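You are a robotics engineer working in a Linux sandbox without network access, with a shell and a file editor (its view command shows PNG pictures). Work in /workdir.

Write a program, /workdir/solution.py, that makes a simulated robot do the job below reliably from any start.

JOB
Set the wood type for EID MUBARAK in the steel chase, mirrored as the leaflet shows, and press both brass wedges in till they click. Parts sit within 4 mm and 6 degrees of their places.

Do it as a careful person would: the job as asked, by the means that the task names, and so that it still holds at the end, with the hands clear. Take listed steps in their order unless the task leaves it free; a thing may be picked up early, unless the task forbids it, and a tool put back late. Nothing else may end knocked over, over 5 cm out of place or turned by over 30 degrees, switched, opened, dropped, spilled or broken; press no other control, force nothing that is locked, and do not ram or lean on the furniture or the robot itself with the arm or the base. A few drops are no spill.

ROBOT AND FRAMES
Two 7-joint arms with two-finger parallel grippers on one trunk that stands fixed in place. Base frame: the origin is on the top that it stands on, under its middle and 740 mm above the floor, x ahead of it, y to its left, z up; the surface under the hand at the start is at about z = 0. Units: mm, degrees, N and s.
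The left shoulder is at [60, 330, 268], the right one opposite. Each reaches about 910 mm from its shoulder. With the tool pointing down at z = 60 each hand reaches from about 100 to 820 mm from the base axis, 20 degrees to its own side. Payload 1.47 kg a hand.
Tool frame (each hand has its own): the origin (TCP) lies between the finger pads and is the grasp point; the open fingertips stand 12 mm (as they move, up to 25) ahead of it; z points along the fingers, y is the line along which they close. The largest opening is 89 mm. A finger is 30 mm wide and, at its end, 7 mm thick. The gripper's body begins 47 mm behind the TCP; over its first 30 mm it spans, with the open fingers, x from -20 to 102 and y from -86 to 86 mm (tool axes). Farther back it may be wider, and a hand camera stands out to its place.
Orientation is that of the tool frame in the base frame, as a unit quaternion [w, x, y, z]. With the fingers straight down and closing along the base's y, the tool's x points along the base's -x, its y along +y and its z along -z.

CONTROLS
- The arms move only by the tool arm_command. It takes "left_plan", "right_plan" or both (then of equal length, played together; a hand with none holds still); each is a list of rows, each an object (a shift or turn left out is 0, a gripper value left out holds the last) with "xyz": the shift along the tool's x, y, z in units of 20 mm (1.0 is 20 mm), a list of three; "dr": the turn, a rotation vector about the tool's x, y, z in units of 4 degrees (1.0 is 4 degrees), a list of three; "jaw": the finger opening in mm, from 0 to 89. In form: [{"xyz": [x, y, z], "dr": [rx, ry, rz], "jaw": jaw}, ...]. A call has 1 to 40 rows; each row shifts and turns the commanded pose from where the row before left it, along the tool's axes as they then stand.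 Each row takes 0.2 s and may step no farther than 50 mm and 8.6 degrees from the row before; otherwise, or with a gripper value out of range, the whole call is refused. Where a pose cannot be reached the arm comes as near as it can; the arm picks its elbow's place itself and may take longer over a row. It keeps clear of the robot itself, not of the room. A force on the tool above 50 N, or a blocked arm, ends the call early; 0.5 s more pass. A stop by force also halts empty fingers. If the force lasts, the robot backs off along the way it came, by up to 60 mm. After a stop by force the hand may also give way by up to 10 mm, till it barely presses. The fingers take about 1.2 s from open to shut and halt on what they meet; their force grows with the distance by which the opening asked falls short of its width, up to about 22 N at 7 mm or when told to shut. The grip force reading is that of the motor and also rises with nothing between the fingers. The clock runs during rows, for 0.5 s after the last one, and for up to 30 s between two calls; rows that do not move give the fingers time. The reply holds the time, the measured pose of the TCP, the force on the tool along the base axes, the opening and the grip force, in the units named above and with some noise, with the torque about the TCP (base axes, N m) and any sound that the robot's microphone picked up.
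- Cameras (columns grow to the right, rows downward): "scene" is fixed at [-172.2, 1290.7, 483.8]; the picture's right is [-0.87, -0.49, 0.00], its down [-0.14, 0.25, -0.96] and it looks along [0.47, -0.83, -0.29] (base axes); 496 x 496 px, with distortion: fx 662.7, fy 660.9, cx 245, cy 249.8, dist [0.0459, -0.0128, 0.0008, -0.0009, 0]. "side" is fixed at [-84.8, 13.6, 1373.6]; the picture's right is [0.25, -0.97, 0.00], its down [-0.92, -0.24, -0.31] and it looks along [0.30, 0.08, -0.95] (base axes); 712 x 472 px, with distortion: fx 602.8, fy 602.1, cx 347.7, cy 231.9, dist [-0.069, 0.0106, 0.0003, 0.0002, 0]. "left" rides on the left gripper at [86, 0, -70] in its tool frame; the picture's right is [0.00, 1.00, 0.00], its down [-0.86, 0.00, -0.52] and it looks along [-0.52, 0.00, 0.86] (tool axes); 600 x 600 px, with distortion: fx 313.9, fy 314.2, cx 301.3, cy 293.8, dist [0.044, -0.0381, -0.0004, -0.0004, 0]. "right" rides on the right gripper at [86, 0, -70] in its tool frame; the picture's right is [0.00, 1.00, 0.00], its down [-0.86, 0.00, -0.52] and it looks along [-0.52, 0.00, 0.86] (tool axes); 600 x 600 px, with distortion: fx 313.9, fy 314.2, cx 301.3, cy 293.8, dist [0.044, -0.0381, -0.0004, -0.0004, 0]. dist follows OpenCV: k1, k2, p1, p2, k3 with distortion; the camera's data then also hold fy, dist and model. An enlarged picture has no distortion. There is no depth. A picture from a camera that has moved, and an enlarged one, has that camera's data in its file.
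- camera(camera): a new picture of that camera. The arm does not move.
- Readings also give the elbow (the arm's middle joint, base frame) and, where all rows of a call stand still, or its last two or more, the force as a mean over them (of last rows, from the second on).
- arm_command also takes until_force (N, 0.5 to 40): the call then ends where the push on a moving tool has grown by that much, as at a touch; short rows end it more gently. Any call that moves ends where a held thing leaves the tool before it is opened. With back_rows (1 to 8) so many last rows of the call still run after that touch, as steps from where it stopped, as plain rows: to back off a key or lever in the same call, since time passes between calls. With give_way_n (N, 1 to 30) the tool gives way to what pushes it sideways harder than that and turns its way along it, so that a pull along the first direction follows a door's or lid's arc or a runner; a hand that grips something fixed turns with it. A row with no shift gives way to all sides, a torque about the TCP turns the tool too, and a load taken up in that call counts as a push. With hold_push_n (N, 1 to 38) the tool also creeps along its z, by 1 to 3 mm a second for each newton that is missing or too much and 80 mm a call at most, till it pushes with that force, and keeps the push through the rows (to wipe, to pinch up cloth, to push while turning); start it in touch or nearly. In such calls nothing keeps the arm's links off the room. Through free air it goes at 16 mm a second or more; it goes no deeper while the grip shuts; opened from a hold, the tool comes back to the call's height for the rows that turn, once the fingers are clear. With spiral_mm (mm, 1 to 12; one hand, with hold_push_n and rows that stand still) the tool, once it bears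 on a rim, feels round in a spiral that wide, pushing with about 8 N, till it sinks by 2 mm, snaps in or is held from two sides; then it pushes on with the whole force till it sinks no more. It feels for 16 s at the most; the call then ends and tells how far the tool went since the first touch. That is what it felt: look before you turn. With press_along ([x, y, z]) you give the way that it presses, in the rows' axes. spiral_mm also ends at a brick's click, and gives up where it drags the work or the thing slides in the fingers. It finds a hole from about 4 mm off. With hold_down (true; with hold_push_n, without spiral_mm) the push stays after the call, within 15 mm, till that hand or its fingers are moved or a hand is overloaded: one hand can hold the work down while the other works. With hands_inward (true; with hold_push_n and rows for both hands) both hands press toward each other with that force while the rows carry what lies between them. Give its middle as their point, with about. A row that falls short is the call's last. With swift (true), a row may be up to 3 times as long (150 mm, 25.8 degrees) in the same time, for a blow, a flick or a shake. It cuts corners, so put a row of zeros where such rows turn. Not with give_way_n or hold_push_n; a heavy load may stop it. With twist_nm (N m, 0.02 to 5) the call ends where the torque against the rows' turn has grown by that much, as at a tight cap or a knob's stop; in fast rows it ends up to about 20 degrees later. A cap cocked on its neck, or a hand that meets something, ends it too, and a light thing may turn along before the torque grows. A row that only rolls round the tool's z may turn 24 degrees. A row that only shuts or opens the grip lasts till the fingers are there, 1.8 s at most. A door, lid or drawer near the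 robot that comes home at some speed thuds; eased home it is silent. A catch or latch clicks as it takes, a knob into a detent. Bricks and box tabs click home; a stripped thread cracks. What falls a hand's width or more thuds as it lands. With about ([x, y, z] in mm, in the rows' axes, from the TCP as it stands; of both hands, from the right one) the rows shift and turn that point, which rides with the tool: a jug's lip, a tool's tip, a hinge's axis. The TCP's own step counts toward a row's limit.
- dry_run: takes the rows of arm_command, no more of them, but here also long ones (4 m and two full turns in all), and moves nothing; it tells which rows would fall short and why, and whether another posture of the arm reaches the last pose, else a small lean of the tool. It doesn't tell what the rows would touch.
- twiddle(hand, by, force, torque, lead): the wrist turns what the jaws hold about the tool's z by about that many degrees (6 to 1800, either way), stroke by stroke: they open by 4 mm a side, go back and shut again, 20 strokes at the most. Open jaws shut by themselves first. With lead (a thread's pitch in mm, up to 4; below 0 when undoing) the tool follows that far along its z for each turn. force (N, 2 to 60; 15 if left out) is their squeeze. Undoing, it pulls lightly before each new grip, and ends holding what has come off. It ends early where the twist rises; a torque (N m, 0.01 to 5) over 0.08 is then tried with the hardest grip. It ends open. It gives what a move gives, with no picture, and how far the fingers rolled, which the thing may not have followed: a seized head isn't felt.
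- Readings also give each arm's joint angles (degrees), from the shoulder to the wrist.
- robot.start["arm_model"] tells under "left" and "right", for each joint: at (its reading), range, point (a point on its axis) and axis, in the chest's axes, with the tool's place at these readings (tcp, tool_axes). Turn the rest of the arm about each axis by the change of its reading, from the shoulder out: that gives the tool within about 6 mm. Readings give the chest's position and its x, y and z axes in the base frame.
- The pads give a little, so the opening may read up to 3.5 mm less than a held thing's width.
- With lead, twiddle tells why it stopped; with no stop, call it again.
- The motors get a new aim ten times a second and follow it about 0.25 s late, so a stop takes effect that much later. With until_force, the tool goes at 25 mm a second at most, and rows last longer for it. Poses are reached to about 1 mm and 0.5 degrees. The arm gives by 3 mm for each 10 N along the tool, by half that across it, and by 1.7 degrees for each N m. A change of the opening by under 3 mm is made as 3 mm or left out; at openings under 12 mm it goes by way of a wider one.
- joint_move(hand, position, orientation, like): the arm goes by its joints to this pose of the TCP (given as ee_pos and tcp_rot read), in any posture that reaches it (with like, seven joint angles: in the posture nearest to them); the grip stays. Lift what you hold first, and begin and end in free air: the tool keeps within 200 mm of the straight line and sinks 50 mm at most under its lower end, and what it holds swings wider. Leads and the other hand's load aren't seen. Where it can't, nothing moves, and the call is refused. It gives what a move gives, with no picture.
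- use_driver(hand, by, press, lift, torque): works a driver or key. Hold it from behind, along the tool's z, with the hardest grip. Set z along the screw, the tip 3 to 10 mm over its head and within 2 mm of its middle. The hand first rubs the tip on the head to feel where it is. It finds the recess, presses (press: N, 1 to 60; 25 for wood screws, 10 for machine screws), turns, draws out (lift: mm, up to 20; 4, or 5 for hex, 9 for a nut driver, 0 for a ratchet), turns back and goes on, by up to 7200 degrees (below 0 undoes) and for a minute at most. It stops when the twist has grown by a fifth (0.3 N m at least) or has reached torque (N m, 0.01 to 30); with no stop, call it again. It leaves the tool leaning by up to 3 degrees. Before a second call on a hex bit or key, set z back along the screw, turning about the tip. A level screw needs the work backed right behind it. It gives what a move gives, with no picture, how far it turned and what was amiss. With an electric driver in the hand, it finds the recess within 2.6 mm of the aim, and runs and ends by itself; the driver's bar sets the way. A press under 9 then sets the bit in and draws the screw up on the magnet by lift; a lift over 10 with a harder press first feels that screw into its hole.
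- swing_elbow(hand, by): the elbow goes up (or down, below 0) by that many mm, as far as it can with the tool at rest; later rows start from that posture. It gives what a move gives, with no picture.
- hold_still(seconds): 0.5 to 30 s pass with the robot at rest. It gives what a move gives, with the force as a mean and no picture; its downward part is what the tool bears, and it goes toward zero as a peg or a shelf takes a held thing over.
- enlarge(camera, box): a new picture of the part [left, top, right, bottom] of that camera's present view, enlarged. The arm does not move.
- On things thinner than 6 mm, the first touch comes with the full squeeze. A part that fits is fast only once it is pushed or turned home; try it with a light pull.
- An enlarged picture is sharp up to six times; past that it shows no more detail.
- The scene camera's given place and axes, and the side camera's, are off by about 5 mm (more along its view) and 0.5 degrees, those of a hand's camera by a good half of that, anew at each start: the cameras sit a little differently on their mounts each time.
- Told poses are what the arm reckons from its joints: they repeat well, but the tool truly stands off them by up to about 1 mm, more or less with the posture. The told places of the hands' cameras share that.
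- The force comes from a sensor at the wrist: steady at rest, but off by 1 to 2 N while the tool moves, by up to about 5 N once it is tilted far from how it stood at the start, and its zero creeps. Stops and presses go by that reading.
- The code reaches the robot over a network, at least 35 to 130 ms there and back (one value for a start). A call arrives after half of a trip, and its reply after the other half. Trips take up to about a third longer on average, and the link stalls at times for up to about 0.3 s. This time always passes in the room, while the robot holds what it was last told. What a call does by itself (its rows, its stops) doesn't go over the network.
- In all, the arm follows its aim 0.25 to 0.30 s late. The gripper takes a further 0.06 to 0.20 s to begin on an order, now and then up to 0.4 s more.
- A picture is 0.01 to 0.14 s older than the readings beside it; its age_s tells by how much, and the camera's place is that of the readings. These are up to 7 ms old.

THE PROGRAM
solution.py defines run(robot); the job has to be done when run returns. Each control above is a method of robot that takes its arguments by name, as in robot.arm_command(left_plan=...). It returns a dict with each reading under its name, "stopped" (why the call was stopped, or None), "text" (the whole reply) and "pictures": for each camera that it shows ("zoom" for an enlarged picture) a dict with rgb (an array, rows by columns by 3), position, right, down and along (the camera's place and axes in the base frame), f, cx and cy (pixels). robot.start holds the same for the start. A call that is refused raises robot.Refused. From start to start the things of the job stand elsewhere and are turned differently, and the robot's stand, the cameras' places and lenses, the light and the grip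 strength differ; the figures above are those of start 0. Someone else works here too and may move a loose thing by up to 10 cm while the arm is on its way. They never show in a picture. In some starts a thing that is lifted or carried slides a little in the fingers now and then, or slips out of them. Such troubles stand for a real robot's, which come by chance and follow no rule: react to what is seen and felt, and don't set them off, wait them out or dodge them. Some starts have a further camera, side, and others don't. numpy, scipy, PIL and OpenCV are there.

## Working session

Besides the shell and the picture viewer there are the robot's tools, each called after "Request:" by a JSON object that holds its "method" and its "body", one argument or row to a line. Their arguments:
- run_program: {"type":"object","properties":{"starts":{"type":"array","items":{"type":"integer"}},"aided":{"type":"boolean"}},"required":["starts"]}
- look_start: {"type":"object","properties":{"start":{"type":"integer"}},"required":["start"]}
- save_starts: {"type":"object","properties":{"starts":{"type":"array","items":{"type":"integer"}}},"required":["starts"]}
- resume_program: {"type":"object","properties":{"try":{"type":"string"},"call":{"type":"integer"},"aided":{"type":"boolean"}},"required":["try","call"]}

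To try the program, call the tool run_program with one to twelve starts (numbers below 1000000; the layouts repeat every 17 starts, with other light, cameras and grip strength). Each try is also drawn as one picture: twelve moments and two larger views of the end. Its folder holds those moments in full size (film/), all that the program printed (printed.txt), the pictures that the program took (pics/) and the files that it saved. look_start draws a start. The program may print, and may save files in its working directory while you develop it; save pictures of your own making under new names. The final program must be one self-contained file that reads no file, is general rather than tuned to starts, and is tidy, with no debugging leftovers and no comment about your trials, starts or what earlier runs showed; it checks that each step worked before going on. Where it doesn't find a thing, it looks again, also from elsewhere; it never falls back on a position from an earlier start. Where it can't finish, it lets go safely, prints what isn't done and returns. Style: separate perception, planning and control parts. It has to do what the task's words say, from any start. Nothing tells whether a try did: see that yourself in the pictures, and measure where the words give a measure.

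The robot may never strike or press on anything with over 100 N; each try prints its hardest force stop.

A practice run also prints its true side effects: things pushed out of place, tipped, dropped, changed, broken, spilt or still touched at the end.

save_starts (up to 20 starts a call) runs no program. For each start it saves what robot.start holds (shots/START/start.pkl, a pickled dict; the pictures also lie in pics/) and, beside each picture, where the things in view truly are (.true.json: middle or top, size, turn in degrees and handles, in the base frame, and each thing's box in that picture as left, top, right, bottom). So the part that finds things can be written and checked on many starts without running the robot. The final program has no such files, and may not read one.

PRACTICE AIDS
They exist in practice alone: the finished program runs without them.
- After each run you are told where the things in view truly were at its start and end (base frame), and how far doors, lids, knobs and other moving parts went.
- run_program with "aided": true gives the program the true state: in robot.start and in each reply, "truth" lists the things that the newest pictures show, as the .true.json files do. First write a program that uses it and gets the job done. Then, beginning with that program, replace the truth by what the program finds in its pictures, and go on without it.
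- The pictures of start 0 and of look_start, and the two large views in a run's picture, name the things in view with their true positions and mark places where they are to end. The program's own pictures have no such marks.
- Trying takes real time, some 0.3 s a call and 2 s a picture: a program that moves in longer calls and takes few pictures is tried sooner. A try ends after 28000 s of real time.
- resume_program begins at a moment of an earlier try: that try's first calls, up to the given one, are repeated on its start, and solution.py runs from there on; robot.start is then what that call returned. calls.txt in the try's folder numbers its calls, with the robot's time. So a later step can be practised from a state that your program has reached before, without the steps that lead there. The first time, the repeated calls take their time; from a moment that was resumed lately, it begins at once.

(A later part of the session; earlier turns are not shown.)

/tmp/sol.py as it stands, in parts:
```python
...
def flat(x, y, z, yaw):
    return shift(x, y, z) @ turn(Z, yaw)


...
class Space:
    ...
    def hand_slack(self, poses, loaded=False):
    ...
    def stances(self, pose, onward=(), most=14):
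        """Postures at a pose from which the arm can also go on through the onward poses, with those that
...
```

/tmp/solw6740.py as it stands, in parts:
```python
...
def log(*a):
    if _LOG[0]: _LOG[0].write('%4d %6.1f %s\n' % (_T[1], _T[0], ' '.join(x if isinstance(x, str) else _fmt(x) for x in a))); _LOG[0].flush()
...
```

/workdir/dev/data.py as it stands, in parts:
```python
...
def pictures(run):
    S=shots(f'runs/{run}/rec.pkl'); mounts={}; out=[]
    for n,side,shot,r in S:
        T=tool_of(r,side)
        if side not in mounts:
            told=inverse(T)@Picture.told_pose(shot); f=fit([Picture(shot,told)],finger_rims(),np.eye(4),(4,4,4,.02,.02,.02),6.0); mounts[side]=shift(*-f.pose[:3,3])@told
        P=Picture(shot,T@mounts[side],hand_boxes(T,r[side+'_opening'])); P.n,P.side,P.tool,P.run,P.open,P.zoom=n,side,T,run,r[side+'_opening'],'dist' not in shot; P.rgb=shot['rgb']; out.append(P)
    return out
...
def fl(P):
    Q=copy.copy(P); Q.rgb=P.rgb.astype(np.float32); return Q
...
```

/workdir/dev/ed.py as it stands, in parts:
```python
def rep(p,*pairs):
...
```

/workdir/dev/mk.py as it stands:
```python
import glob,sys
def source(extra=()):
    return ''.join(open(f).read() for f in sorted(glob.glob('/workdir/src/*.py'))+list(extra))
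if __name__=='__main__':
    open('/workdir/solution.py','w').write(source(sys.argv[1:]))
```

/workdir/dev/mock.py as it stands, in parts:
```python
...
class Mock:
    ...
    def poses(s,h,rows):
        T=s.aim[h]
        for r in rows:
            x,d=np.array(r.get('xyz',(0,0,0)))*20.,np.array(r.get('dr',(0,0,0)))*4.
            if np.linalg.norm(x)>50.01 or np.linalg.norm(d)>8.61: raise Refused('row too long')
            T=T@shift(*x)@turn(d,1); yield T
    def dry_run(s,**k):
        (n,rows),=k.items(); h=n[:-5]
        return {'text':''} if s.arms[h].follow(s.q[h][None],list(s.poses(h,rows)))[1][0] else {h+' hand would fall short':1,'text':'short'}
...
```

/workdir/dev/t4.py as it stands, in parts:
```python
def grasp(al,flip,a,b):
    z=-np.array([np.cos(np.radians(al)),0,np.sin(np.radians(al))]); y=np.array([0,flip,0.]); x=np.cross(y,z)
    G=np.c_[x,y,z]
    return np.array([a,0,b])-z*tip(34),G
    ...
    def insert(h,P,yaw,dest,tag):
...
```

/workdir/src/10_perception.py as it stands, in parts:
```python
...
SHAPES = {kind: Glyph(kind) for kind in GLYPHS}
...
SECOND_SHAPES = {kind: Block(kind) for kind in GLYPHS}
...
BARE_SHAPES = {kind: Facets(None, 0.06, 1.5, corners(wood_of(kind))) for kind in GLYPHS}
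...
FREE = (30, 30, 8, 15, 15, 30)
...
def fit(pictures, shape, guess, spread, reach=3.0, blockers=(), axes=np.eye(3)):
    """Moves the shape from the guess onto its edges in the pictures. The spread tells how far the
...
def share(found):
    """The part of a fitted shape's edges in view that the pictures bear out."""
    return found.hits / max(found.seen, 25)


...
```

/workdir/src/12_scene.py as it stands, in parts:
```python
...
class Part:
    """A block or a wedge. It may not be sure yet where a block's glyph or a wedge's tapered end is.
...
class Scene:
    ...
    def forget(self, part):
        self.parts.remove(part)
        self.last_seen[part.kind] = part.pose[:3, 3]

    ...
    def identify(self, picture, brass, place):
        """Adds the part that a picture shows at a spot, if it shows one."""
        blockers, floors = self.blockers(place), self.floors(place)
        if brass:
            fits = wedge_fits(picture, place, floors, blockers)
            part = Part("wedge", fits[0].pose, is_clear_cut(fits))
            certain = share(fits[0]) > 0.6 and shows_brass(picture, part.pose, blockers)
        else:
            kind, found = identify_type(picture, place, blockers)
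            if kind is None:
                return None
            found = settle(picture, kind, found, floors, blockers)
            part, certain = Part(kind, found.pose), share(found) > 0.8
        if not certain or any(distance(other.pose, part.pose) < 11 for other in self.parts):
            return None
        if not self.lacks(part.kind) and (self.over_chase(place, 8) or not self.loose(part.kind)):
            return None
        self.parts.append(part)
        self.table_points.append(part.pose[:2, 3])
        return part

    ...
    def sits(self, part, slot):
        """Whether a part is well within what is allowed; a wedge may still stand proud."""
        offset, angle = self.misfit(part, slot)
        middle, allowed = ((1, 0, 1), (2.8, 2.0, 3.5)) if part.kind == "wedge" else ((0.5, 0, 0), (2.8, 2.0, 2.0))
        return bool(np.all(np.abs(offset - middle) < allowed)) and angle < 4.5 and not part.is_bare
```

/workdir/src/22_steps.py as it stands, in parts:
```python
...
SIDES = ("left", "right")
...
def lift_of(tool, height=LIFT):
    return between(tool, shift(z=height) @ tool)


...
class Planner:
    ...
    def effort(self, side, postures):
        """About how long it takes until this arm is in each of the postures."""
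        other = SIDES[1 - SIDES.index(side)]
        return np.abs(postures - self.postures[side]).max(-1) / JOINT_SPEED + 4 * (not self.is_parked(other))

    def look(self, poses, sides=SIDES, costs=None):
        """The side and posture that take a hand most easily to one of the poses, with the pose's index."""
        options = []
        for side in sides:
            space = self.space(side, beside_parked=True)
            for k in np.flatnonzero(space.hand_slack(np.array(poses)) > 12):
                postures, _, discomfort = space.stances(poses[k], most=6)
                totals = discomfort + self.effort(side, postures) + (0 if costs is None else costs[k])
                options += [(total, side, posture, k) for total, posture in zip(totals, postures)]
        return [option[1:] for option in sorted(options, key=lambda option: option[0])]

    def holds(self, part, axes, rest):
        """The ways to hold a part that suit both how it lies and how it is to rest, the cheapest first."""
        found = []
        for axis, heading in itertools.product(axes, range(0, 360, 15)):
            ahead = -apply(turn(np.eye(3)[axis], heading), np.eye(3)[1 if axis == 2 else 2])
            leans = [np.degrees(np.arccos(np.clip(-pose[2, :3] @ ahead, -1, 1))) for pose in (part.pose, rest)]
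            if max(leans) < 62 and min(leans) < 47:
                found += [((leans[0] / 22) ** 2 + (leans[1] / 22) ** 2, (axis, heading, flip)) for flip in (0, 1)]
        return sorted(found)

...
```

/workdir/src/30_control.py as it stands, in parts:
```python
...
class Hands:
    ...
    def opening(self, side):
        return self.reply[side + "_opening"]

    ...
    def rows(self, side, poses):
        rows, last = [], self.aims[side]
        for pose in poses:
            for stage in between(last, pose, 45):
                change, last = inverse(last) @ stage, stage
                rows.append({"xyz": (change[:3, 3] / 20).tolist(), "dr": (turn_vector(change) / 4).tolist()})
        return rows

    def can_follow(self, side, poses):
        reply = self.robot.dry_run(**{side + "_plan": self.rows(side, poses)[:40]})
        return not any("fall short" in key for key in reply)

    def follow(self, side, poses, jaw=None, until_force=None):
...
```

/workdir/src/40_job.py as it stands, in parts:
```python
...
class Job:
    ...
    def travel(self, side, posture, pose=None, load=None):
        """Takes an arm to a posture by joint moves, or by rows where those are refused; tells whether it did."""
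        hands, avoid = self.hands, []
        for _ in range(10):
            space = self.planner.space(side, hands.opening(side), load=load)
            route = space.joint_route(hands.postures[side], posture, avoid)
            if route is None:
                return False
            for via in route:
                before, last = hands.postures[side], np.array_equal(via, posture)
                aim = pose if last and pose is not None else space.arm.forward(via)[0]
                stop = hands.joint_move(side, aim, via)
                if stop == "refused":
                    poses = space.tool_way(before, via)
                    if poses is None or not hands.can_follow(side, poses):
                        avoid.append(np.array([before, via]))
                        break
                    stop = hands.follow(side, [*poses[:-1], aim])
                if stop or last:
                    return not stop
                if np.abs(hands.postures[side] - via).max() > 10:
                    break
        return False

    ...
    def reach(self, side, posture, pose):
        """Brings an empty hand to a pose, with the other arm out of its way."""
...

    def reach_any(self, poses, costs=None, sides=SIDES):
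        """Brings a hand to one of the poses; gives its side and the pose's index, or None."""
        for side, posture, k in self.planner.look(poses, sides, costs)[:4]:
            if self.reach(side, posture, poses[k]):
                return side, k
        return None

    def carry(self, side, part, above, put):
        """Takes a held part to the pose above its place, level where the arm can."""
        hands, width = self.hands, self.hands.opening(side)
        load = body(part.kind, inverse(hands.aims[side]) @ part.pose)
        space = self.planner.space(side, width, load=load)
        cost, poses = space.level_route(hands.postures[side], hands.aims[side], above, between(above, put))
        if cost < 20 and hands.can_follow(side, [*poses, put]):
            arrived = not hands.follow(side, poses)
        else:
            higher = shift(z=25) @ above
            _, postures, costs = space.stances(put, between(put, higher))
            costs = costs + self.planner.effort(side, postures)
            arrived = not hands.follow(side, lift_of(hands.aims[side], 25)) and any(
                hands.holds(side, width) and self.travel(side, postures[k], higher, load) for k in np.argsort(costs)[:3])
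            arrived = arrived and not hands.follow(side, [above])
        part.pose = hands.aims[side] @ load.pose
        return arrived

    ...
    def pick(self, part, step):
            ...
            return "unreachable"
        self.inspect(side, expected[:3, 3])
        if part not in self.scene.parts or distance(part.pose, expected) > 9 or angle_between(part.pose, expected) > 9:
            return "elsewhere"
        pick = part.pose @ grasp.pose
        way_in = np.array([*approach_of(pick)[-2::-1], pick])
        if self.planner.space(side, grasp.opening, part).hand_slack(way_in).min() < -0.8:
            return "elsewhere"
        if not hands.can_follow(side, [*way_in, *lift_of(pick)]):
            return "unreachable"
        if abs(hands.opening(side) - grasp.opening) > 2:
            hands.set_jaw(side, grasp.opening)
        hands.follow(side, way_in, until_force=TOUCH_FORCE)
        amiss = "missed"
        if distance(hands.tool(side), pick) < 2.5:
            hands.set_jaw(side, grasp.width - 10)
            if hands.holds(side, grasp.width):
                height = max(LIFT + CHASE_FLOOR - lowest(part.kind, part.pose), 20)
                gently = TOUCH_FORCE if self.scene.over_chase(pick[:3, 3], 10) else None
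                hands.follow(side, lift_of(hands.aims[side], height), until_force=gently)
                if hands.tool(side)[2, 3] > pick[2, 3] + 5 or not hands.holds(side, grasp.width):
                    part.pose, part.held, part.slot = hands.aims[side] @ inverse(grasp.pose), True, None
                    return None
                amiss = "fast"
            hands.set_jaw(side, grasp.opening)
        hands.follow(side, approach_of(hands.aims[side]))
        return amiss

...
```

```bash
cd /workdir; sed -n 150,404p src/11_finding.py
```

```text
    view = woodiness(picture.colours(plane, blur))
    view -= view.mean()
    busy = cv2.blur(view ** 2, (13, 13)) - cv2.blur(view, (13, 13)) ** 2 > 0.08 ** 2
    windows = np.lib.stride_tricks.sliding_window_view(np.pad(view, PATCH_CELLS // 2, "edge"), (PATCH_CELLS,) * 2)
    patches = windows[wanted & busy].reshape(-1, PATCH_CELLS ** 2)
    chosen = np.repeat([kind in kinds for kind in GLYPHS], len(TYPE_YAWS))
    faces, covers = TYPE_FACES[:, chosen], TYPE_COVERS[:, chosen]
    scatter = np.maximum(patches ** 2 @ covers - (patches @ covers) ** 2, 0) + 0.08 ** 2
    return plane[wanted & busy], (patches @ faces / np.sqrt(scatter)).reshape(-1, len(kinds), len(TYPE_YAWS))


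def level_grid(places, z, step):
    low, high = places.min(0) - 24, places.max(0) + 24
    return grid(np.arange(low[0], high[0], step), np.arange(low[1], high[1], step), [z])[:, :, 0]


def cells_of(places):
    return tuple(np.clip(np.round((places[..., k] - TABLE[0, 0, k]) / TABLE_STEP).astype(int), 0, TABLE.shape[k] - 1)
                 for k in (0, 1))


def spot_type(picture, mask):
    """Places over the masked cells of the table that look like a glyph, the likeliest first."""
    level = level_grid(TABLE[mask], 26.0, PATCH_STEP)
    places, matches = match_type(picture, level, mask[cells_of(level)])
    scores = (matches.max(2) - 0.08 * (np.array(list(GLYPHS)) == "I")).max(1, initial=0)
    spots = []
    while scores.size and scores.max() > 0.55:
        spots.append((float(scores.max()), places[scores.argmax()]))
        scores[np.linalg.norm(places - spots[-1][1], axis=1) < 21] = 0
    return spots


def spot_brass(picture, mask):
    """Places over the masked cells of the table that have the colour and size of a wedge."""
    level = level_grid(TABLE[mask], 11.0, 1.5)
    rgb, wanted = picture.colours(level, 0.8), mask[cells_of(level)]
    yellow = yellowness(rgb)
    brass = (yellow > np.percentile(yellow[wanted], 70) + 0.22) & (rgb[..., 1] > 0.6 * rgb[..., 0])
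    brass = cv2.morphologyEx((brass & picture.sees(level)).astype(np.uint8), cv2.MORPH_OPEN, np.ones((5, 5)))
    count, labels = cv2.connectedComponents(brass)
    blobs = [labels == k for k in range(1, count)]
    return sorted(((float(yellow[blob].mean()), level[blob].mean(0)) for blob in blobs
                   if 200 < blob.sum() * 1.5 ** 2 < 2500 and wanted[blob].mean() > 0.3), key=lambda spot: -spot[0])


# ---- Telling what a thing is and how it lies ----

def body(kind, pose):
    return Box(pose, HALF[kind])


def lowest(kind, pose):
    return (apply(pose, WEDGE_CORNERS) if kind == "wedge" else corners(body(kind, pose)))[:, 2].min()


def level(pose, axis):
    """The orientation that a pose takes when one of its axes is turned upward by the shortest way."""
    up = pose[:3, :3] @ axis
    hinge = unit(np.cross(up, Z))
    return turn(hinge, swing(hinge, up, Z)) @ pose_of(axes=pose[:3, :3])


def upper_axis(pose):
    k = np.abs(pose[2, :3]).argmax()
    return np.eye(3)[k] * np.sign(pose[2, k])


def at_height(kind, pose, eye, floor):
    """The pose, moved along the line of sight until the part's lowest corner is at this height."""
    ray = pose[:3, 3] - eye
    return shift(*ray * (floor - lowest(kind, pose)) / ray[2]) @ pose


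def settle(picture, kind, found, floors, blockers, shapes=SHAPES):
    """Of the ways in which a freely fitted part can rest, the one that the picture bears out best.
    Its error is raised where that way is an unusual one; the floors map heights to such a rise."""
    up = upper_axis(found.pose)
    face = apply(found.pose, up * HALF[kind])
    lying = shift(*face) @ level(found.pose, up) @ shift(*-up * HALF[kind])
    ray, options = face - picture.eye, []
    for floor, doubt in floors.items():
        guess = shift(*ray * (floor - lowest(kind, lying)) / ray[2]) @ lying
        resting = fit([picture], shapes[kind], guess, LEVEL, 2.0, blockers)
        options.append(resting._replace(error=resting.error + doubt))
        if angle_between(lying, found.pose) > 5:
            guess = at_height(kind, found.pose, picture.eye, floor)
            leaning = fit([picture], shapes[kind], guess, LEANING, 1.5, blockers)
            options.append(leaning._replace(error=1.2 * leaning.error + 0.02 + 0.02 * (floor > 0) + doubt
                                            + 0.02 * max(abs(lowest(kind, leaning.pose) - floor) - 1, 0)))
    return min(options, key=lambda option: option.error)


def star_upright(picture, pose, blockers):
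    """Of the five poses that look alike in a star's glyph, the one that fits its block."""
    centre = shift(0, -1.6, 0)
    poses = [pose @ centre @ turn(Z, 72 * k) @ inverse(centre) for k in range(5)]
    rims = [find_edges(picture, face_rim("star"), candidate, 1.5, blockers) for candidate in poses]
    return poses[np.argmax([np.sum(rim.weights * np.exp(-(rim.offsets / 0.6) ** 2)) for rim in rims])]


def stands_alone(picture, pose):
    """Whether a bar is of ink, with plain wood beside it and nothing like it beyond its ends: so the
    glyph I differs from the stem of another glyph and from a shadow."""
    colours = picture.colours(apply(pose, grid((-5.3, 0, 5.3), np.arange(-13, 14, 2), [10])[:, :, 0]))
    beyond = picture.colours(apply(pose, grid((-20, 20), (-1, 0, 1), [11.5])[:, :, 0][..., [1, 0, 2]])).mean(1)
    ink, sides = np.median(colours[1], 0), colours[[0, 2]]
    wood = np.percentile(woodiness(sides) - woodiness(ink), 15, axis=1) > 0.25
    warmer = np.median(warmth(sides), 1) - warmth(ink) > 0.08
    ends = np.linalg.norm(np.log((beyond + 10) / (ink + 10)), axis=1) > 0.2
    return (wood & warmer).any() and ends.all()


def identify_type(picture, place, blockers):
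    """The kind and the free fit of a glyph near a place; both are None where there is none."""
    around = level_grid(place[None] + [[-16], [16]], 26.0, PATCH_STEP)
    places, matches = match_type(picture, around, np.linalg.norm(around - place, axis=-1) < 13)
    if not len(places):
        return None, None
    best, options = matches.max(0), []
    for _ in range(7):
        k, j = np.unravel_index(best.argmax(), best.shape)
        best[k, (j + np.arange(-2, 3)) % len(TYPE_YAWS)] = -1
        kind = list(GLYPHS)[k]
        if kind in ("star", "I"):
            best[k] = -1
        guess = flat(*places[matches[:, k, j].argmax()] - 11.5 * Z, TYPE_YAWS[j])
        options.append((kind, fit([picture], SHAPES[kind], guess, FREE, 4.0, blockers)))
    kind, found = max(options, key=lambda option: merit(option[1]))
    if share(found) < 0.85 or found.seen < 0.55 * len(SHAPES[kind].signs) or not -8 < lowest(kind, found.pose) < 32:
        return None, None
    if kind == "I" and not stands_alone(picture, found.pose):
        return None, None
    return kind, found._replace(pose=star_upright(picture, found.pose, blockers)) if kind == "star" else found


def tumbled_guesses(picture, kind, places):
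    """Poses near the places in which a block's glyph, tilted in any way, matches; the best first."""
    cells = grid(*[np.arange(-40, 40.1, PATCH_STEP)] * 2, [0])[:, :, 0]
    wanted = np.abs(cells).max(-1) <= 18
    slants = [np.eye(4)] + [turn(apply(turn(Z, heading), X), slant)
                            for slant, count in ((28, 6), (46, 10), (60, 14)) for heading in np.arange(count) * 360 / count]
    guesses = []
    for place, slant in itertools.product(places, slants):
        sight = unit(picture.eye - place)
        hinge = unit(np.cross(Z, sight))
        plane = shift(*place) @ turn(hinge, swing(hinge, Z, sight)) @ slant
        if plane[2, 2] > -0.3:
            middles, matches = match_type(picture, apply(plane, cells), wanted, [kind])
            if matches.max(initial=0) > 0.6:
                cell, _, k = np.unravel_index(matches.argmax(), matches.shape)
                face = pose_of(middles[cell], plane[:3, :3]) @ turn(Z, TYPE_YAWS[k]) @ shift(z=-HALF[kind][2])
                guesses.append((matches.max(), face))
    return [pose for _, pose in sorted(guesses, key=lambda guess: -guess[0])]


def identify_tumbled(picture, kind, guess, floors, blockers):
    """The fit of a block that may lean or lie on its side, if both its glyph and its wood are there; else None."""
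    guess = at_height(kind, guess, picture.eye, min(floors))
    found = fit([picture], SHAPES[kind], guess, (30, 30, 10, 20, 20, 30), 4.0, blockers)
    if share(found) < 0.75 or found.seen < 0.45 * len(SHAPES[kind].signs):
        return None
    centre = shift(0, -1.6, 0)
    alike = [found.pose @ centre @ turn(Z, 72 * k) @ inverse(centre) for k in range(5 if kind == "star" else 1)]
    found = max((fit([picture], SECOND_SHAPES[kind], pose, FREE, 3.0, blockers) for pose in alike), key=merit)
    found = settle(picture, kind, found, floors, blockers, SECOND_SHAPES)
    return found if share(found) > 0.75 else None


def bare_guesses(picture, kind, near):
    """Poses round a place in which the picture shows a bare wooden face of a block on top; the best first."""
    step, guesses = 1.25, []
    cells = grid(*[np.arange(-130, 131, step)] * 2, [0])[:, :, 0]
    for rest, yaw in itertools.product((turn(Y, 90), turn(X, 90), turn(X, 180)), range(0, 180, 10)):
        half = np.abs(rest[:3, :3]) @ wood_of(kind).half
        plane = apply(flat(*near[:2], 6 + 2 * half[2], yaw), cells)
        rgb = picture.colours(plane, 0.5 / picture.pixel_size(near))
        shade, reach = np.log(rgb + 10), np.round(half[:2] / step).astype(int)
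        sides, inside = [], 0
        for k in (0, 1):
            change = np.tanh(np.linalg.norm(np.roll(shade, 1, k) - np.roll(shade, -1, k), axis=-1) / 0.2)
            side = cv2.blur(change, np.roll((2 * reach[1 - k] - 1, 1), k).tolist())
            sides += [np.roll(side, way * reach[k], k) for way in (-1, 1)]
            inside += cv2.blur(change, (2 * reach[::-1] - 5).tolist())
        scores = np.mean(sides, 0) + np.min(sides, 0) - inside
        peaks = (scores == cv2.dilate(scores, np.ones((13, 13)))) & (scores > 0.4) & (warmth(rgb) > 0.06)
        peaks[peaks] = picture.sees(plane[peaks])
        guesses += [(score, flat(*place - half * Z, yaw) @ rest) for score, place in zip(scores[peaks], plane[peaks])]
    return [pose for _, pose in sorted(guesses, key=lambda guess: -guess[0])]


def like_poses(kind, pose):
    """The poses in which a block's wood fills about the same room as in this one."""
    wood = wood_of(kind)
    turns = [axes for axes in Rotation.create_group("O").as_matrix()
             if np.abs(np.abs(axes) @ wood.half - wood.half).max() < 2.6]
    poses = [pose @ wood.pose @ pose_of(axes=axes) @ inverse(wood.pose) for axes in turns]
    return [shift(z=lowest(kind, pose) - lowest(kind, other)) @ other for other in poses]


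def track(picture, kind, pose, floors, blockers, shapes):
    """The fit of a part that lies within some millimetres of a pose."""
    guesses = [pose, shift(*pose[:3, 3]) @ level(pose, upper_axis(pose))]
    guesses += [slide(picture, shapes[kind], guess, 8.0, blockers) for guess in guesses]
    fits = [fit([picture], shapes[kind], guess, (10, 10, 4, 8, 8, 10), reach, blockers)
            for guess, reach in zip(guesses, (5.0, 5.0, 2.0, 2.0))]
    free = max(fits, key=merit)
    resting = settle(picture, kind, free, floors, blockers, shapes)
    alike = distance(resting.pose, free.pose) < 6 and angle_between(resting.pose, free.pose) < 6
    return free._replace(pose=resting.pose) if alike and share(free) > share(resting) else resting


def fit_in_hand(picture, shapes, kind, guess, tool):
    spread = (2, 0.5, 1.5, 0.7, 5, 0.7) if kind == "wedge" else (5, 0.5, 3, 0.7, 8, 1.5)
    return max((fit([picture], shapes[kind], guess, spread, reach, axes=tool[:3, :3]) for reach in (2.5, 7.0)), key=merit)


def hangs_upside_down(picture, pose, tool):
    """Whether a held wedge fits the picture better with its tapered end the other way."""
    upright, turned = (merit(fit_in_hand(picture, SHAPES, "wedge", pose @ turn(Y, angle), tool)) for angle in (0, 180))
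    return turned > upright


def wedge_fits(picture, place, floors, blockers):
    """Fits of a wedge near a place, one for each way that it may rest, the best first."""
    ways = (turn(Y, -90), 360), (np.eye(4), 180), (turn(Y, 180), 180), (turn(X, 90), 360)
    outlines = [fit([picture], SECOND_SHAPES["wedge"], flat(*place, yaw) @ way, (30, 30, 5, 15, 15, 30), 6.0, blockers)
                for way, turns in ways for yaw in range(0, turns, 30)]
    guesses = [found.pose for found in distinct(outlines, 5)]
    aside = unit(np.cross(guesses[0][:3, 1], place - picture.eye))
    guesses += [shift(*offset * aside) @ guesses[0] @ turn(Y, angle) for offset in (0, 4, -4) for angle in (0, 90, 180, 270)]
    fits = [fit([picture], SHAPES["wedge"], guess, (30, 30, 3, 12, 12, 30), 3.0, blockers) for guess in guesses]
    return distinct([settle(picture, "wedge", found, floors, blockers) for found in distinct(fits, 5)], 5)


def distinct(fits, most):
    """The best fits of a wedge that point different ways."""
    chosen = []
    for found in sorted(fits, key=merit, reverse=True):
        if len(chosen) < most and all(found.pose[:3, 2] @ other.pose[:3, 2] < 0.9 for other in chosen):
            chosen.append(found)
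    return chosen


def shows_brass(picture, pose, blockers):
    """Whether a good part of a wedge's outline has brass inside it."""
    edges = find_edges(picture, SECOND_SHAPES["wedge"], pose, 3.0, blockers)
    return edges.weights.sum() > 0.3 * max(len(edges.weights), 25)


def is_clear_cut(fits):
    """Whether the best fit of a wedge leaves no doubt about its tapered end."""
    best = fits[0]
    return share(best) > 0.85 and all(merit(best) - merit(other) > 0.45 * best.seen for other in fits
                                      if other.pose[:3, 2] @ best.pose[:3, 2] < 0.7)
```

```bash
cd /workdir; cat dev/look.py; python3 dev/look.py 023_start26:14:262,-56,20:60 023_start26:180:262,-56,20:60 023_start26:202:262,-56,20:60 023_start24:496:201,-12,15:60
```

```text
# look.py run:call:x,y,z[:r] ... crops of the last picture up to that call
import sys; sys.path.insert(0,'/workdir/dev')
from data import *
ims=[];labs=[];C={}
for a in sys.argv[1:]:
    run,n,*rest=a.split(':'); C[run]=C.get(run) or pictures(run); P=[p for p in C[run] if p.n<=int(n)][-1]
    ims.append(crop(P,shift(*map(float,rest[0].split(','))),[],float(rest[1]) if len(rest)>1 else 45,300) if rest else P.rgb); labs.append('%s %d'%(run[-7:],P.n))
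wr('/tmp/a.png',tile(ims,min(len(ims),5),300,labs))
```

View /tmp/a.png

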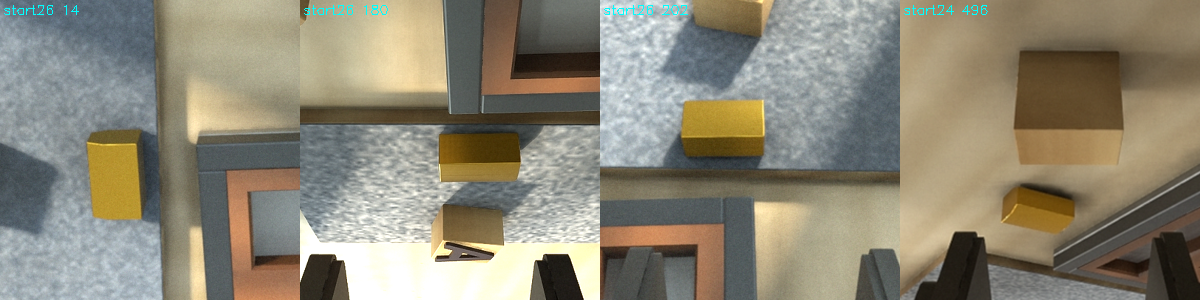

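```bash
cd /workdir; sed -n 1,330p src/10_perception.py | grep -n "^def \|^[A-Z_]* = \|^class " ; sed -n '/^def wood_of/,/^def find_edges/p' src/10_perception.py; cat > dev/i1.py <<'E'
import sys,re,glob; sys.path.insert(0,'/workdir/dev')
from data import *
for f in sorted(sum([glob.glob('runs/%s_start*/log.txt'%r) for r in sys.argv[1:]],[])):
    run=f.split('/')[1]; ev=[]
    for l in open(f):
        m=re.match(r' *(\d+) .*identify pic.*=> I\(([-0-9. ]+) yaw ([-0-9.]+) tilt ([0-9.]+)\)',l)
        if m: ev.append((int(m.group(1)),list(map(float,m.group(2).split())),float(m.group(3)),float(m.group(4))))
    if not ev: continue
    Ps=pictures(run)
    for n,p,yaw,tilt in ev:
        P=fl([q for q in Ps if q.n<=n][-1]); pose=flat(*p,yaw)
        g=fit([P],SHAPES['I'],pose,FREE,2.0); s=fit([P],SECOND_SHAPES['I'],pose,(2,2,2,8,8,2),2.0); b=fit([P],BARE_SHAPES['I'],pose,(2,2,2,8,8,2),2.0)
        print(run,n,p,tilt,'glyph %.2f second %.2f bare %.2f'%(share(g),share(s),share(b)))
E
python3 dev/i1.py 013 015 020 023
```

```text
7:def brightness(rgb):
11:def yellowness(rgb):
15:def brassiness(rgb):
20:def warmth(rgb):
25:def redness(rgb):
29:def woodiness(rgb):
33:class Picture:
81:def hides(box, eye, points):
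91:def along_outline(outline, spacing, solid_inside=True):
100:def along_edges(starts, ends, spacing):
106:class Walls:
129:def wood_of(kind):
133:class Glyph(Walls):
149:class Facets:
171:class Block(Facets):
188:class Strokes:
199:def face_rim(kind):
205:def finger_rims():
212:SHAPES = {kind: Glyph(kind) for kind in GLYPHS}
214:SECOND_SHAPES = {kind: Block(kind) for kind in GLYPHS}
216:BARE_SHAPES = {kind: Facets(None, 0.06, 1.5, corners(wood_of(kind))) for kind in GLYPHS}
227:LEVEL = (30, 30, 0.4, 0.1, 0.1, 30)
228:NEAR_LEVEL = (30, 30, 1.0, 0.3, 0.3, 30)
229:LEANING = (30, 30, 1.0, 15, 15, 30)
230:FREE = (30, 30, 8, 15, 15, 30)
231:GLARE_SPREAD = 0.3
234:def edges_in_view(picture, shape, pose, blockers):
241:def contrast_of(shape, signs, before, after):
248:def slide(picture, shape, pose, reach, blockers):
259:def find_edges(picture, shape, pose, reach, blockers):
283:def fit(pictures, shape, guess, spread, reach=3.0, blockers=(), axes=np.eye(3)):
309:def share(found):
314:def merit(found):
def wood_of(kind):
    return Box(shift(z=-RELIEF / 2), HALF[kind] - RELIEF / 2 * Z)


class Glyph(Walls):
    """A block's raised glyph, as far as it is seen against the block's own wood."""

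    def __init__(self, kind):
        top = HALF[kind][2]
        super().__init__(woodiness, 0.3, 1.5, [(outline, k == 0, [(0, top), (0, top - RELIEF)], 1)
                                               for k, outline in enumerate(GLYPHS[kind])])
        self.wood = wood_of(kind)

    def edges(self, eye):
        points, tangents, signs = super().edges(eye)
        beside = points + 0.8 * unit(np.cross(points - eye, tangents))
        backed = hides(self.wood, eye, 2 * beside - eye) & (eye[2] > points[:, 2])
        return points[backed], tangents[backed], signs[backed]


class Facets:
    """The outline of a convex body and, without a measure, also the sharp creases between its faces.
    With a measure, that of the body's colour is higher than that of its surroundings."""

    def __init__(self, measure, step, spacing, vertices):
        self.measure, self.step, self.spacing = measure, step, spacing
        self.planes = np.unique(ConvexHull(vertices).equations.round(4), axis=0)
        on = np.abs(vertices @ self.planes[:, :3].T + self.planes[:, 3]) < 0.01
        pairs = [[a, b] for a, b in itertools.combinations(range(len(vertices)), 2) if np.sum(on[a] & on[b]) == 2]
        self.ends = vertices[pairs]
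        self.faces = np.array([np.flatnonzero(on[a] & on[b]) for a, b in pairs])
        self.sharp = dot(*np.swapaxes(self.planes[self.faces, :3], 0, 1)) < 0.8

    def edges(self, eye):
        facing = ((self.planes[:, :3] @ eye + self.planes[:, 3]) / np.linalg.norm(eye))[self.faces]
        creases = (facing > 0.06).all(1) & self.sharp & (self.measure is None)
        starts, ends = np.swapaxes(self.ends[((facing > 0).sum(1) == 1) | creases], 0, 1)
        across = np.cross(unit(starts - eye), unit(ends - starts))
        points, tangents = along_edges(starts, ends, self.spacing / np.linalg.norm(across, axis=1).clip(0.05))
        return points, tangents, -np.sign(dot(np.cross(points - eye, tangents), points))


class Block(Facets):
    """The edges of a block's wood and the rim of its glyph. Any change of colour counts, so it also
    serves where the ink shines."""

    def __init__(self, kind):
        super().__init__(None, 0.06, 1.5, corners(wood_of(kind)))
        rims = [along_outline(outline, 1.5) for outline in GLYPHS[kind]]
        self.rim, self.tangents = map(np.concatenate, zip(*rims))
        self.rim += HALF[kind] * Z

    def edges(self, eye):
        points, tangents, _ = super().edges(eye)
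        if unit(eye - self.rim[0])[2] > 0.25:
            points, tangents = np.vstack([points, self.rim]), np.vstack([tangents, self.tangents])
        return points, tangents, np.ones(len(points))


class Strokes:
    """Straight edges, with the solid on their left. Without a measure, any change of colour counts."""

    def __init__(self, measure, step, spacing, starts, ends):
        self.measure, self.step = measure, step
        self.points, self.tangents = along_edges(np.array(starts, float), np.array(ends, float), spacing)

    def edges(self, eye):
        return self.points, self.tangents, np.ones(len(self.points))


def face_rim(kind):
    """The edges of the wooden face that a block's glyph stands on."""
    rim = np.array([(x, y, HALF[kind][2] - RELIEF) for x, y in rectangle(*HALF[kind][:2])])
    return Strokes(None, 0.05, 1.5, rim, np.roll(rim, -1, 0))


def finger_rims():
    """What a hand's camera sees of the edges of its wide open fingers, in the tool frame."""
    starts = np.array([(-14.3, 44.4, 6.1), (11.7, 44.4, 10.6), (15.2, 50.5, 10.1), (15.7, 51.4, -2.9)])
    ends = np.array([(-14.3, 44.4, -23.9), (-10.3, 44.4, 10.6), (15.2, 47, 10.1), (15.7, 51.4, 7.1)])
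    return Strokes(brightness, 0.3, 1.0, np.vstack([starts, ends * (1, -1, 1)]), np.vstack([ends, starts * (1, -1, 1)]))


SHAPES = {kind: Glyph(kind) for kind in GLYPHS}
SHAPES["wedge"] = Facets(None, 0.05, 1.0, WEDGE_CORNERS)
SECOND_SHAPES = {kind: Block(kind) for kind in GLYPHS}
SECOND_SHAPES["wedge"] = Facets(brassiness, 0.2, 1.0, WEDGE_CORNERS)
BARE_SHAPES = {kind: Facets(None, 0.06, 1.5, corners(wood_of(kind))) for kind in GLYPHS}
SHAPES["board"] = Walls(warmth, 0.1, 8, [(rectangle(*BOARD_HALF[:2]), True, [(0, 8)], 1)])
SHAPES["chase"] = Walls(warmth, 0.1, 3.5, [
    (rectangle(*CHASE_HALF[:2]), True, [(0, CHASE_TOP), (0, 0)], 1),
    (rectangle(*CHASE_BED), True, [(0, CHASE_TOP)], -1),
    *[(rectangle(line.half_length, SLOT_HALF_WIDTH, line.y), False,
       [(-CHAMFER, CHASE_TOP), (0, CHASE_TOP - CHAMFER), (0, CHASE_FLOOR)], -1) for line in LINES]])

Fit = namedtuple("Fit", "pose hits seen error weakest firmness")
Edges = namedtuple("Edges", "points normals offsets weights glare")
# How far a guess may be off along and about x, y and z.
LEVEL = (30, 30, 0.4, 0.1, 0.1, 30)
NEAR_LEVEL = (30, 30, 1.0, 0.3, 0.3, 30)
LEANING = (30, 30, 1.0, 15, 15, 30)
FREE = (30, 30, 8, 15, 15, 30)
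GLARE_SPREAD = 0.3


def edges_in_view(picture, shape, pose, blockers):
    points, tangents, signs = shape.edges(apply(inverse(pose), picture.eye))
    points, tangents = apply(pose, points), tangents @ pose[:3, :3].T
    seen = picture.sees(points, blockers)
    return points[seen], tangents[seen], unit(np.cross(points - picture.eye, tangents))[seen], signs[seen]


def contrast_of(shape, signs, before, after):
    """How well colours on the two sides of edge points suit the shape; 1 or more is well."""
    if shape.measure:
        return signs[:, None] * (shape.measure(after) - shape.measure(before)) / shape.step
    return np.linalg.norm(np.log((after + 10) / (before + 10)), axis=-1) / 2 / shape.step


def slide(picture, shape, pose, reach, blockers):
    """The pose, shifted level to where the picture shows most of the shape's edges."""
    points, _, normals, signs = edges_in_view(picture, shape, pose, blockers)
    if not len(points):
        return pose
    offsets = grid(*[np.linspace(-reach, reach, 21)] * 2, [0]).reshape(-1, 3)
    before, after = (picture.colours((points + side * normals)[:, None] + offsets) for side in (-0.7, 0.7))
    scores = np.tanh(contrast_of(shape, signs, before, after).clip(0) / 2).mean(0)
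    return shift(*offsets[np.argmax(scores - 0.004 * np.linalg.norm(offsets, axis=1))]) @ pose


def find_edges(picture, shape, pose, reach, blockers):
013_start1 2 [435.9, 180.7, 11.5] 0.0 glyph 1.00 second 0.97 bare 0.97
013_start10 7 [396.2, -332.9, 11.5] 0.0 glyph 1.00 second 0.81 bare 0.92
013_start10 71 [380.0, -117.5, 26.5] 0.0 glyph 1.00 second 0.96 bare 0.95
013_start10 136 [58.1, -160.2, 11.5] 0.0 glyph 1.00 second 0.88 bare 0.88
013_start12 27 [626.0, 247.8, 11.5] 0.0 glyph 1.00 second 0.91 bare 0.90
013_start4 19 [162.8, -99.8, 11.5] 0.0 glyph 1.00 second 0.93 bare 0.92
013_start6 22 [143.9, -134.0, 11.5] 0.0 glyph 1.00 second 0.95 bare 0.95
013_start7 32 [434.4, -180.9, 19.5] 0.0 glyph 1.00 second 0.99 bare 1.00
013_start8 10 [488.2, 98.8, 11.5] 0.0 glyph 1.00 second 0.88 bare 0.98
013_start9 15 [206.7, 22.7, 11.5] 0.0 glyph 1.00 second 0.95 bare 0.95
015_start11 10 [439.2, -355.4, 11.5] 0.0 glyph 1.00 second 0.97 bare 0.96
015_start13 7 [584.7, -64.8, 11.5] 0.0 glyph 1.00 second 0.84 bare 0.89
015_start14 89 [396.9, -93.3, 19.5] 0.0 glyph 1.00 second 0.93 bare 0.93
015_start15 18 [271.7, -138.7, 11.5] 0.0 glyph 1.00 second 0.85 bare 0.97
015_start16 18 [94.1, -196.7, 11.5] 0.0 glyph 1.00 second 0.84 bare 0.95
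015_start4 20 [162.2, -99.9, 11.5] 0.0 glyph 1.00 second 0.94 bare 0.96
015_start6 24 [144.8, -135.0, 11.5] 0.0 glyph 1.00 second 0.94 bare 0.95
015_start8 10 [488.2, 98.8, 11.5] 0.0 glyph 1.00 second 0.88 bare 0.98
020_start17 10 [333.9, -201.3, 11.5] 0.0 glyph 1.00 second 0.86 bare 0.84
020_start18 1 [436.4, 181.6, 11.5] 0.0 glyph 1.00 second 0.93 bare 0.92
020_start19 19 [180.5, -77.9, 11.5] 0.0 glyph 1.00 second 0.88 bare 0.94
020_start20 4 [466.7, -185.6, 11.5] 0.0 glyph 1.00 second 0.83 bare 0.98
020_start22 25 [150.0, -172.1, 11.5] 0.0 glyph 1.00 second 0.85 bare 0.98
020_start22 87 [186.4, -222.2, 11.5] 0.0 glyph 1.00 second 0.91 bare 0.90
020_start24 161 [434.7, -179.0, 19.5] 0.0 glyph 1.00 second 0.83 bare 0.95
020_start26 14 [267.5, -51.9, 13.1] 13.5 glyph 0.93 second 0.49 bare 0.47
020_start26 16 [206.1, 23.2, 11.5] 0.0 glyph 1.00 second 0.95 bare 0.93
020_start26 102 [218.6, 26.7, 11.5] 0.0 glyph 1.00 second 0.84 bare 0.84
020_start27 7 [395.8, -333.5, 11.5] 0.0 glyph 1.00 second 0.82 bare 0.95
020_start29 12 [625.1, 246.5, 11.5] 0.0 glyph 0.99 second 0.82 bare 0.93
020_start31 16 [149.7, -137.3, 11.5] 0.0 glyph 0.83 second 0.53 bare 0.41
020_start31 21 [398.9, -88.5, 19.5] 0.0 glyph 1.00 second 0.84 bare 0.96
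023_start12 33 [625.3, 246.5, 11.5] 0.0 glyph 1.00 second 0.91 bare 0.91
023_start12 121 [625.2, 247.6, 11.5] 0.0 glyph 1.00 second 0.86 bare 0.93
023_start24 19 [442.8, -180.9, 11.5] 0.0 glyph 1.00 second 0.89 bare 0.90
023_start26 14 [258.4, -52.1, 34.2] 0.0 glyph 0.95 second 0.58 bare 0.45
023_start26 16 [206.2, 22.4, 11.5] 0.0 glyph 1.00 second 0.94 bare 0.92
023_start26 202 [270.3, -43.9, 15.6] 22.3 glyph 0.22 second 0.46 bare 0.44
023_start3 8 [467.5, -185.9, 11.5] 0.0 glyph 1.00 second 0.91 bare 0.90
```

```bash
cd /workdir; cat dev/ed.py; python3 - <<'E'
import sys; sys.path.insert(0,'dev')
from ed import rep
rep('src/11_finding.py','''def identify_type(''','''def shows_wood(picture, kind, pose, blockers):
    """Whether the edges of a block's wood are where its glyph puts them."""
    return share(fit([picture], BARE_SHAPES[kind], pose, (2, 2, 2, 8, 8, 2), 2.0, blockers)) > 0.62


def identify_type(''')
rep('src/12_scene.py','''            part, certain = Part(kind, found.pose), share(found) > 0.8
''','''            part = Part(kind, found.pose)
            certain = share(found) > 0.8 and (kind != "I" or shows_wood(picture, kind, found.pose, blockers))
''','''((0.5, 0, 0), (2.8, 2.0, 2.0))''','''((0.5, 0, 0.8), (2.8, 2.0, 2.0))''')
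rep('src/30_control.py','''    def can_follow(self, side, poses):
        reply = self.robot.dry_run(**{side + "_plan": self.rows(side, poses)[:40]})
        return not any("fall short" in key for key in reply)
''','''    def shortfall(self, side, poses):
        """What the robot says against going through the poses; empty if it can."""
        reply = self.robot.dry_run(**{side + "_plan": self.rows(side, poses)[:40]})
        return " ".join(str(reply[key]) for key in reply if "fall short" in key)
''')
rep('src/40_job.py','''                    if poses is None or not hands.can_follow(side, poses):
''','''                    trouble = "no way" if poses is None else hands.shortfall(side, poses)
                    if last and "no clear posture" in trouble:
                        return False
                    if trouble:
''',('    def reach_any(','    def carry('),'''    def reach_any(self, poses, costs):
        """Brings a hand to one of the poses; gives its side and the pose's index, or None."""
        tried = set()
        for side, posture, k in self.planner.look(poses, costs):
            if len(tried) < 8 and (side, k) not in tried:
                tried.add((side, k))
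                if self.reach(side, posture, poses[k]):
                    return side, k
        return None

''','''if cost < 20 and hands.can_follow(side, [*poses, put]):''','''if cost < 20 and not hands.shortfall(side, [*poses, put]):''',
'''if not hands.can_follow(side, [*way_in, *lift_of(pick)]):''','''if hands.shortfall(side, [*way_in, *lift_of(pick)]):''',
'''                amiss = "fast"
''','''                amiss = "fast"
            elif hands.opening(side) < grasp.width - 8:
                self.scene.forget(part)
''')
rep('src/22_steps.py',('    def look(','    def holds('),'''    def look(self, poses, costs):
        """The ways to take a hand to one of the poses, the best first: side, posture and the pose's index."""
        options = []
        for side in SIDES:
            space = self.space(side, beside_parked=True)
            for k in np.flatnonzero(space.hand_slack(np.array(poses)) > 12):
                postures, _, discomfort = space.stances(poses[k], most=6)
                totals = discomfort + self.effort(side, postures) + costs[k]
                options += [(total, side, posture, k) for total, posture in zip(totals, postures)]
        return [option[1:] for option in sorted(options, key=lambda option: option[0])]

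''')
E
grep -n "can_follow\|reach_any\|\.look(" src/*.py dev/mock.py; sed -n '/def reach_any/,/def carry/p' src/40_job.py; sed -n '/def look(/,/def holds/p' src/22_steps.py
```

```text
def rep(p,*pairs):
    p='/workdir/src/'+p if '/' not in p else p; s=open(p).read()
    for a,b in zip(pairs[::2],pairs[1::2]):
        if isinstance(a,tuple):
            i=s.index(a[0]); j=s.index(a[1],i+1) if a[1] else len(s); s=s[:i]+b+s[j:]
        else:
            assert s.count(a)==1,(s.count(a),a); s=s.replace(a,b)
    open(p,'w').write(s)
src/21_space.py:95:    def can_follow(self, posture, poses):
src/21_space.py:122:        return poses if is_like and self.can_follow(start, poses) else None
src/40_job.py:66:    def reach_any(self, poses, costs):
src/40_job.py:69:        for side, posture, k in self.planner.look(poses, costs):
src/40_job.py:117:            choice = self.reach_any(poses, costs) if poses else None
src/40_job.py:145:            choice = self.reach_any(poses, costs) if poses else None
src/40_job.py:372:            if not self.planner.space(side).can_follow(hands.postures[side], higher) or hands.follow(side, higher):
    def reach_any(self, poses, costs):
        """Brings a hand to one of the poses; gives its side and the pose's index, or None."""
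        tried = set()
        for side, posture, k in self.planner.look(poses, costs):
            if len(tried) < 8 and (side, k) not in tried:
                tried.add((side, k))
                if self.reach(side, posture, poses[k]):
                    return side, k
        return None

    def carry(self, side, part, above, put):
    def look(self, poses, costs):
        """The ways to take a hand to one of the poses, the best first: side, posture and the pose's index."""
        options = []
        for side in SIDES:
            space = self.space(side, beside_parked=True)
            for k in np.flatnonzero(space.hand_slack(np.array(poses)) > 12):
                postures, _, discomfort = space.stances(poses[k], most=6)
                totals = discomfort + self.effort(side, postures) + costs[k]
                options += [(total, side, posture, k) for total, posture in zip(totals, postures)]
        return [option[1:] for option in sorted(options, key=lambda option: option[0])]

    def holds(self, part, axes, rest):
```

```bash
cd /workdir; python3 dev/mk.py dev/wrap.py; python3 -m pyflakes solution.py 2>&1 | head; python3 -c "import solution"; rm -rf /tmp/src_024; cp -r src /tmp/src_024; df -h /workdir | tail -1; du -sh runs
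```

```text
python3.13: No module named pyflakes
/dev/vda        252G  7.1G   75G   9% /
4.7G	runs
```

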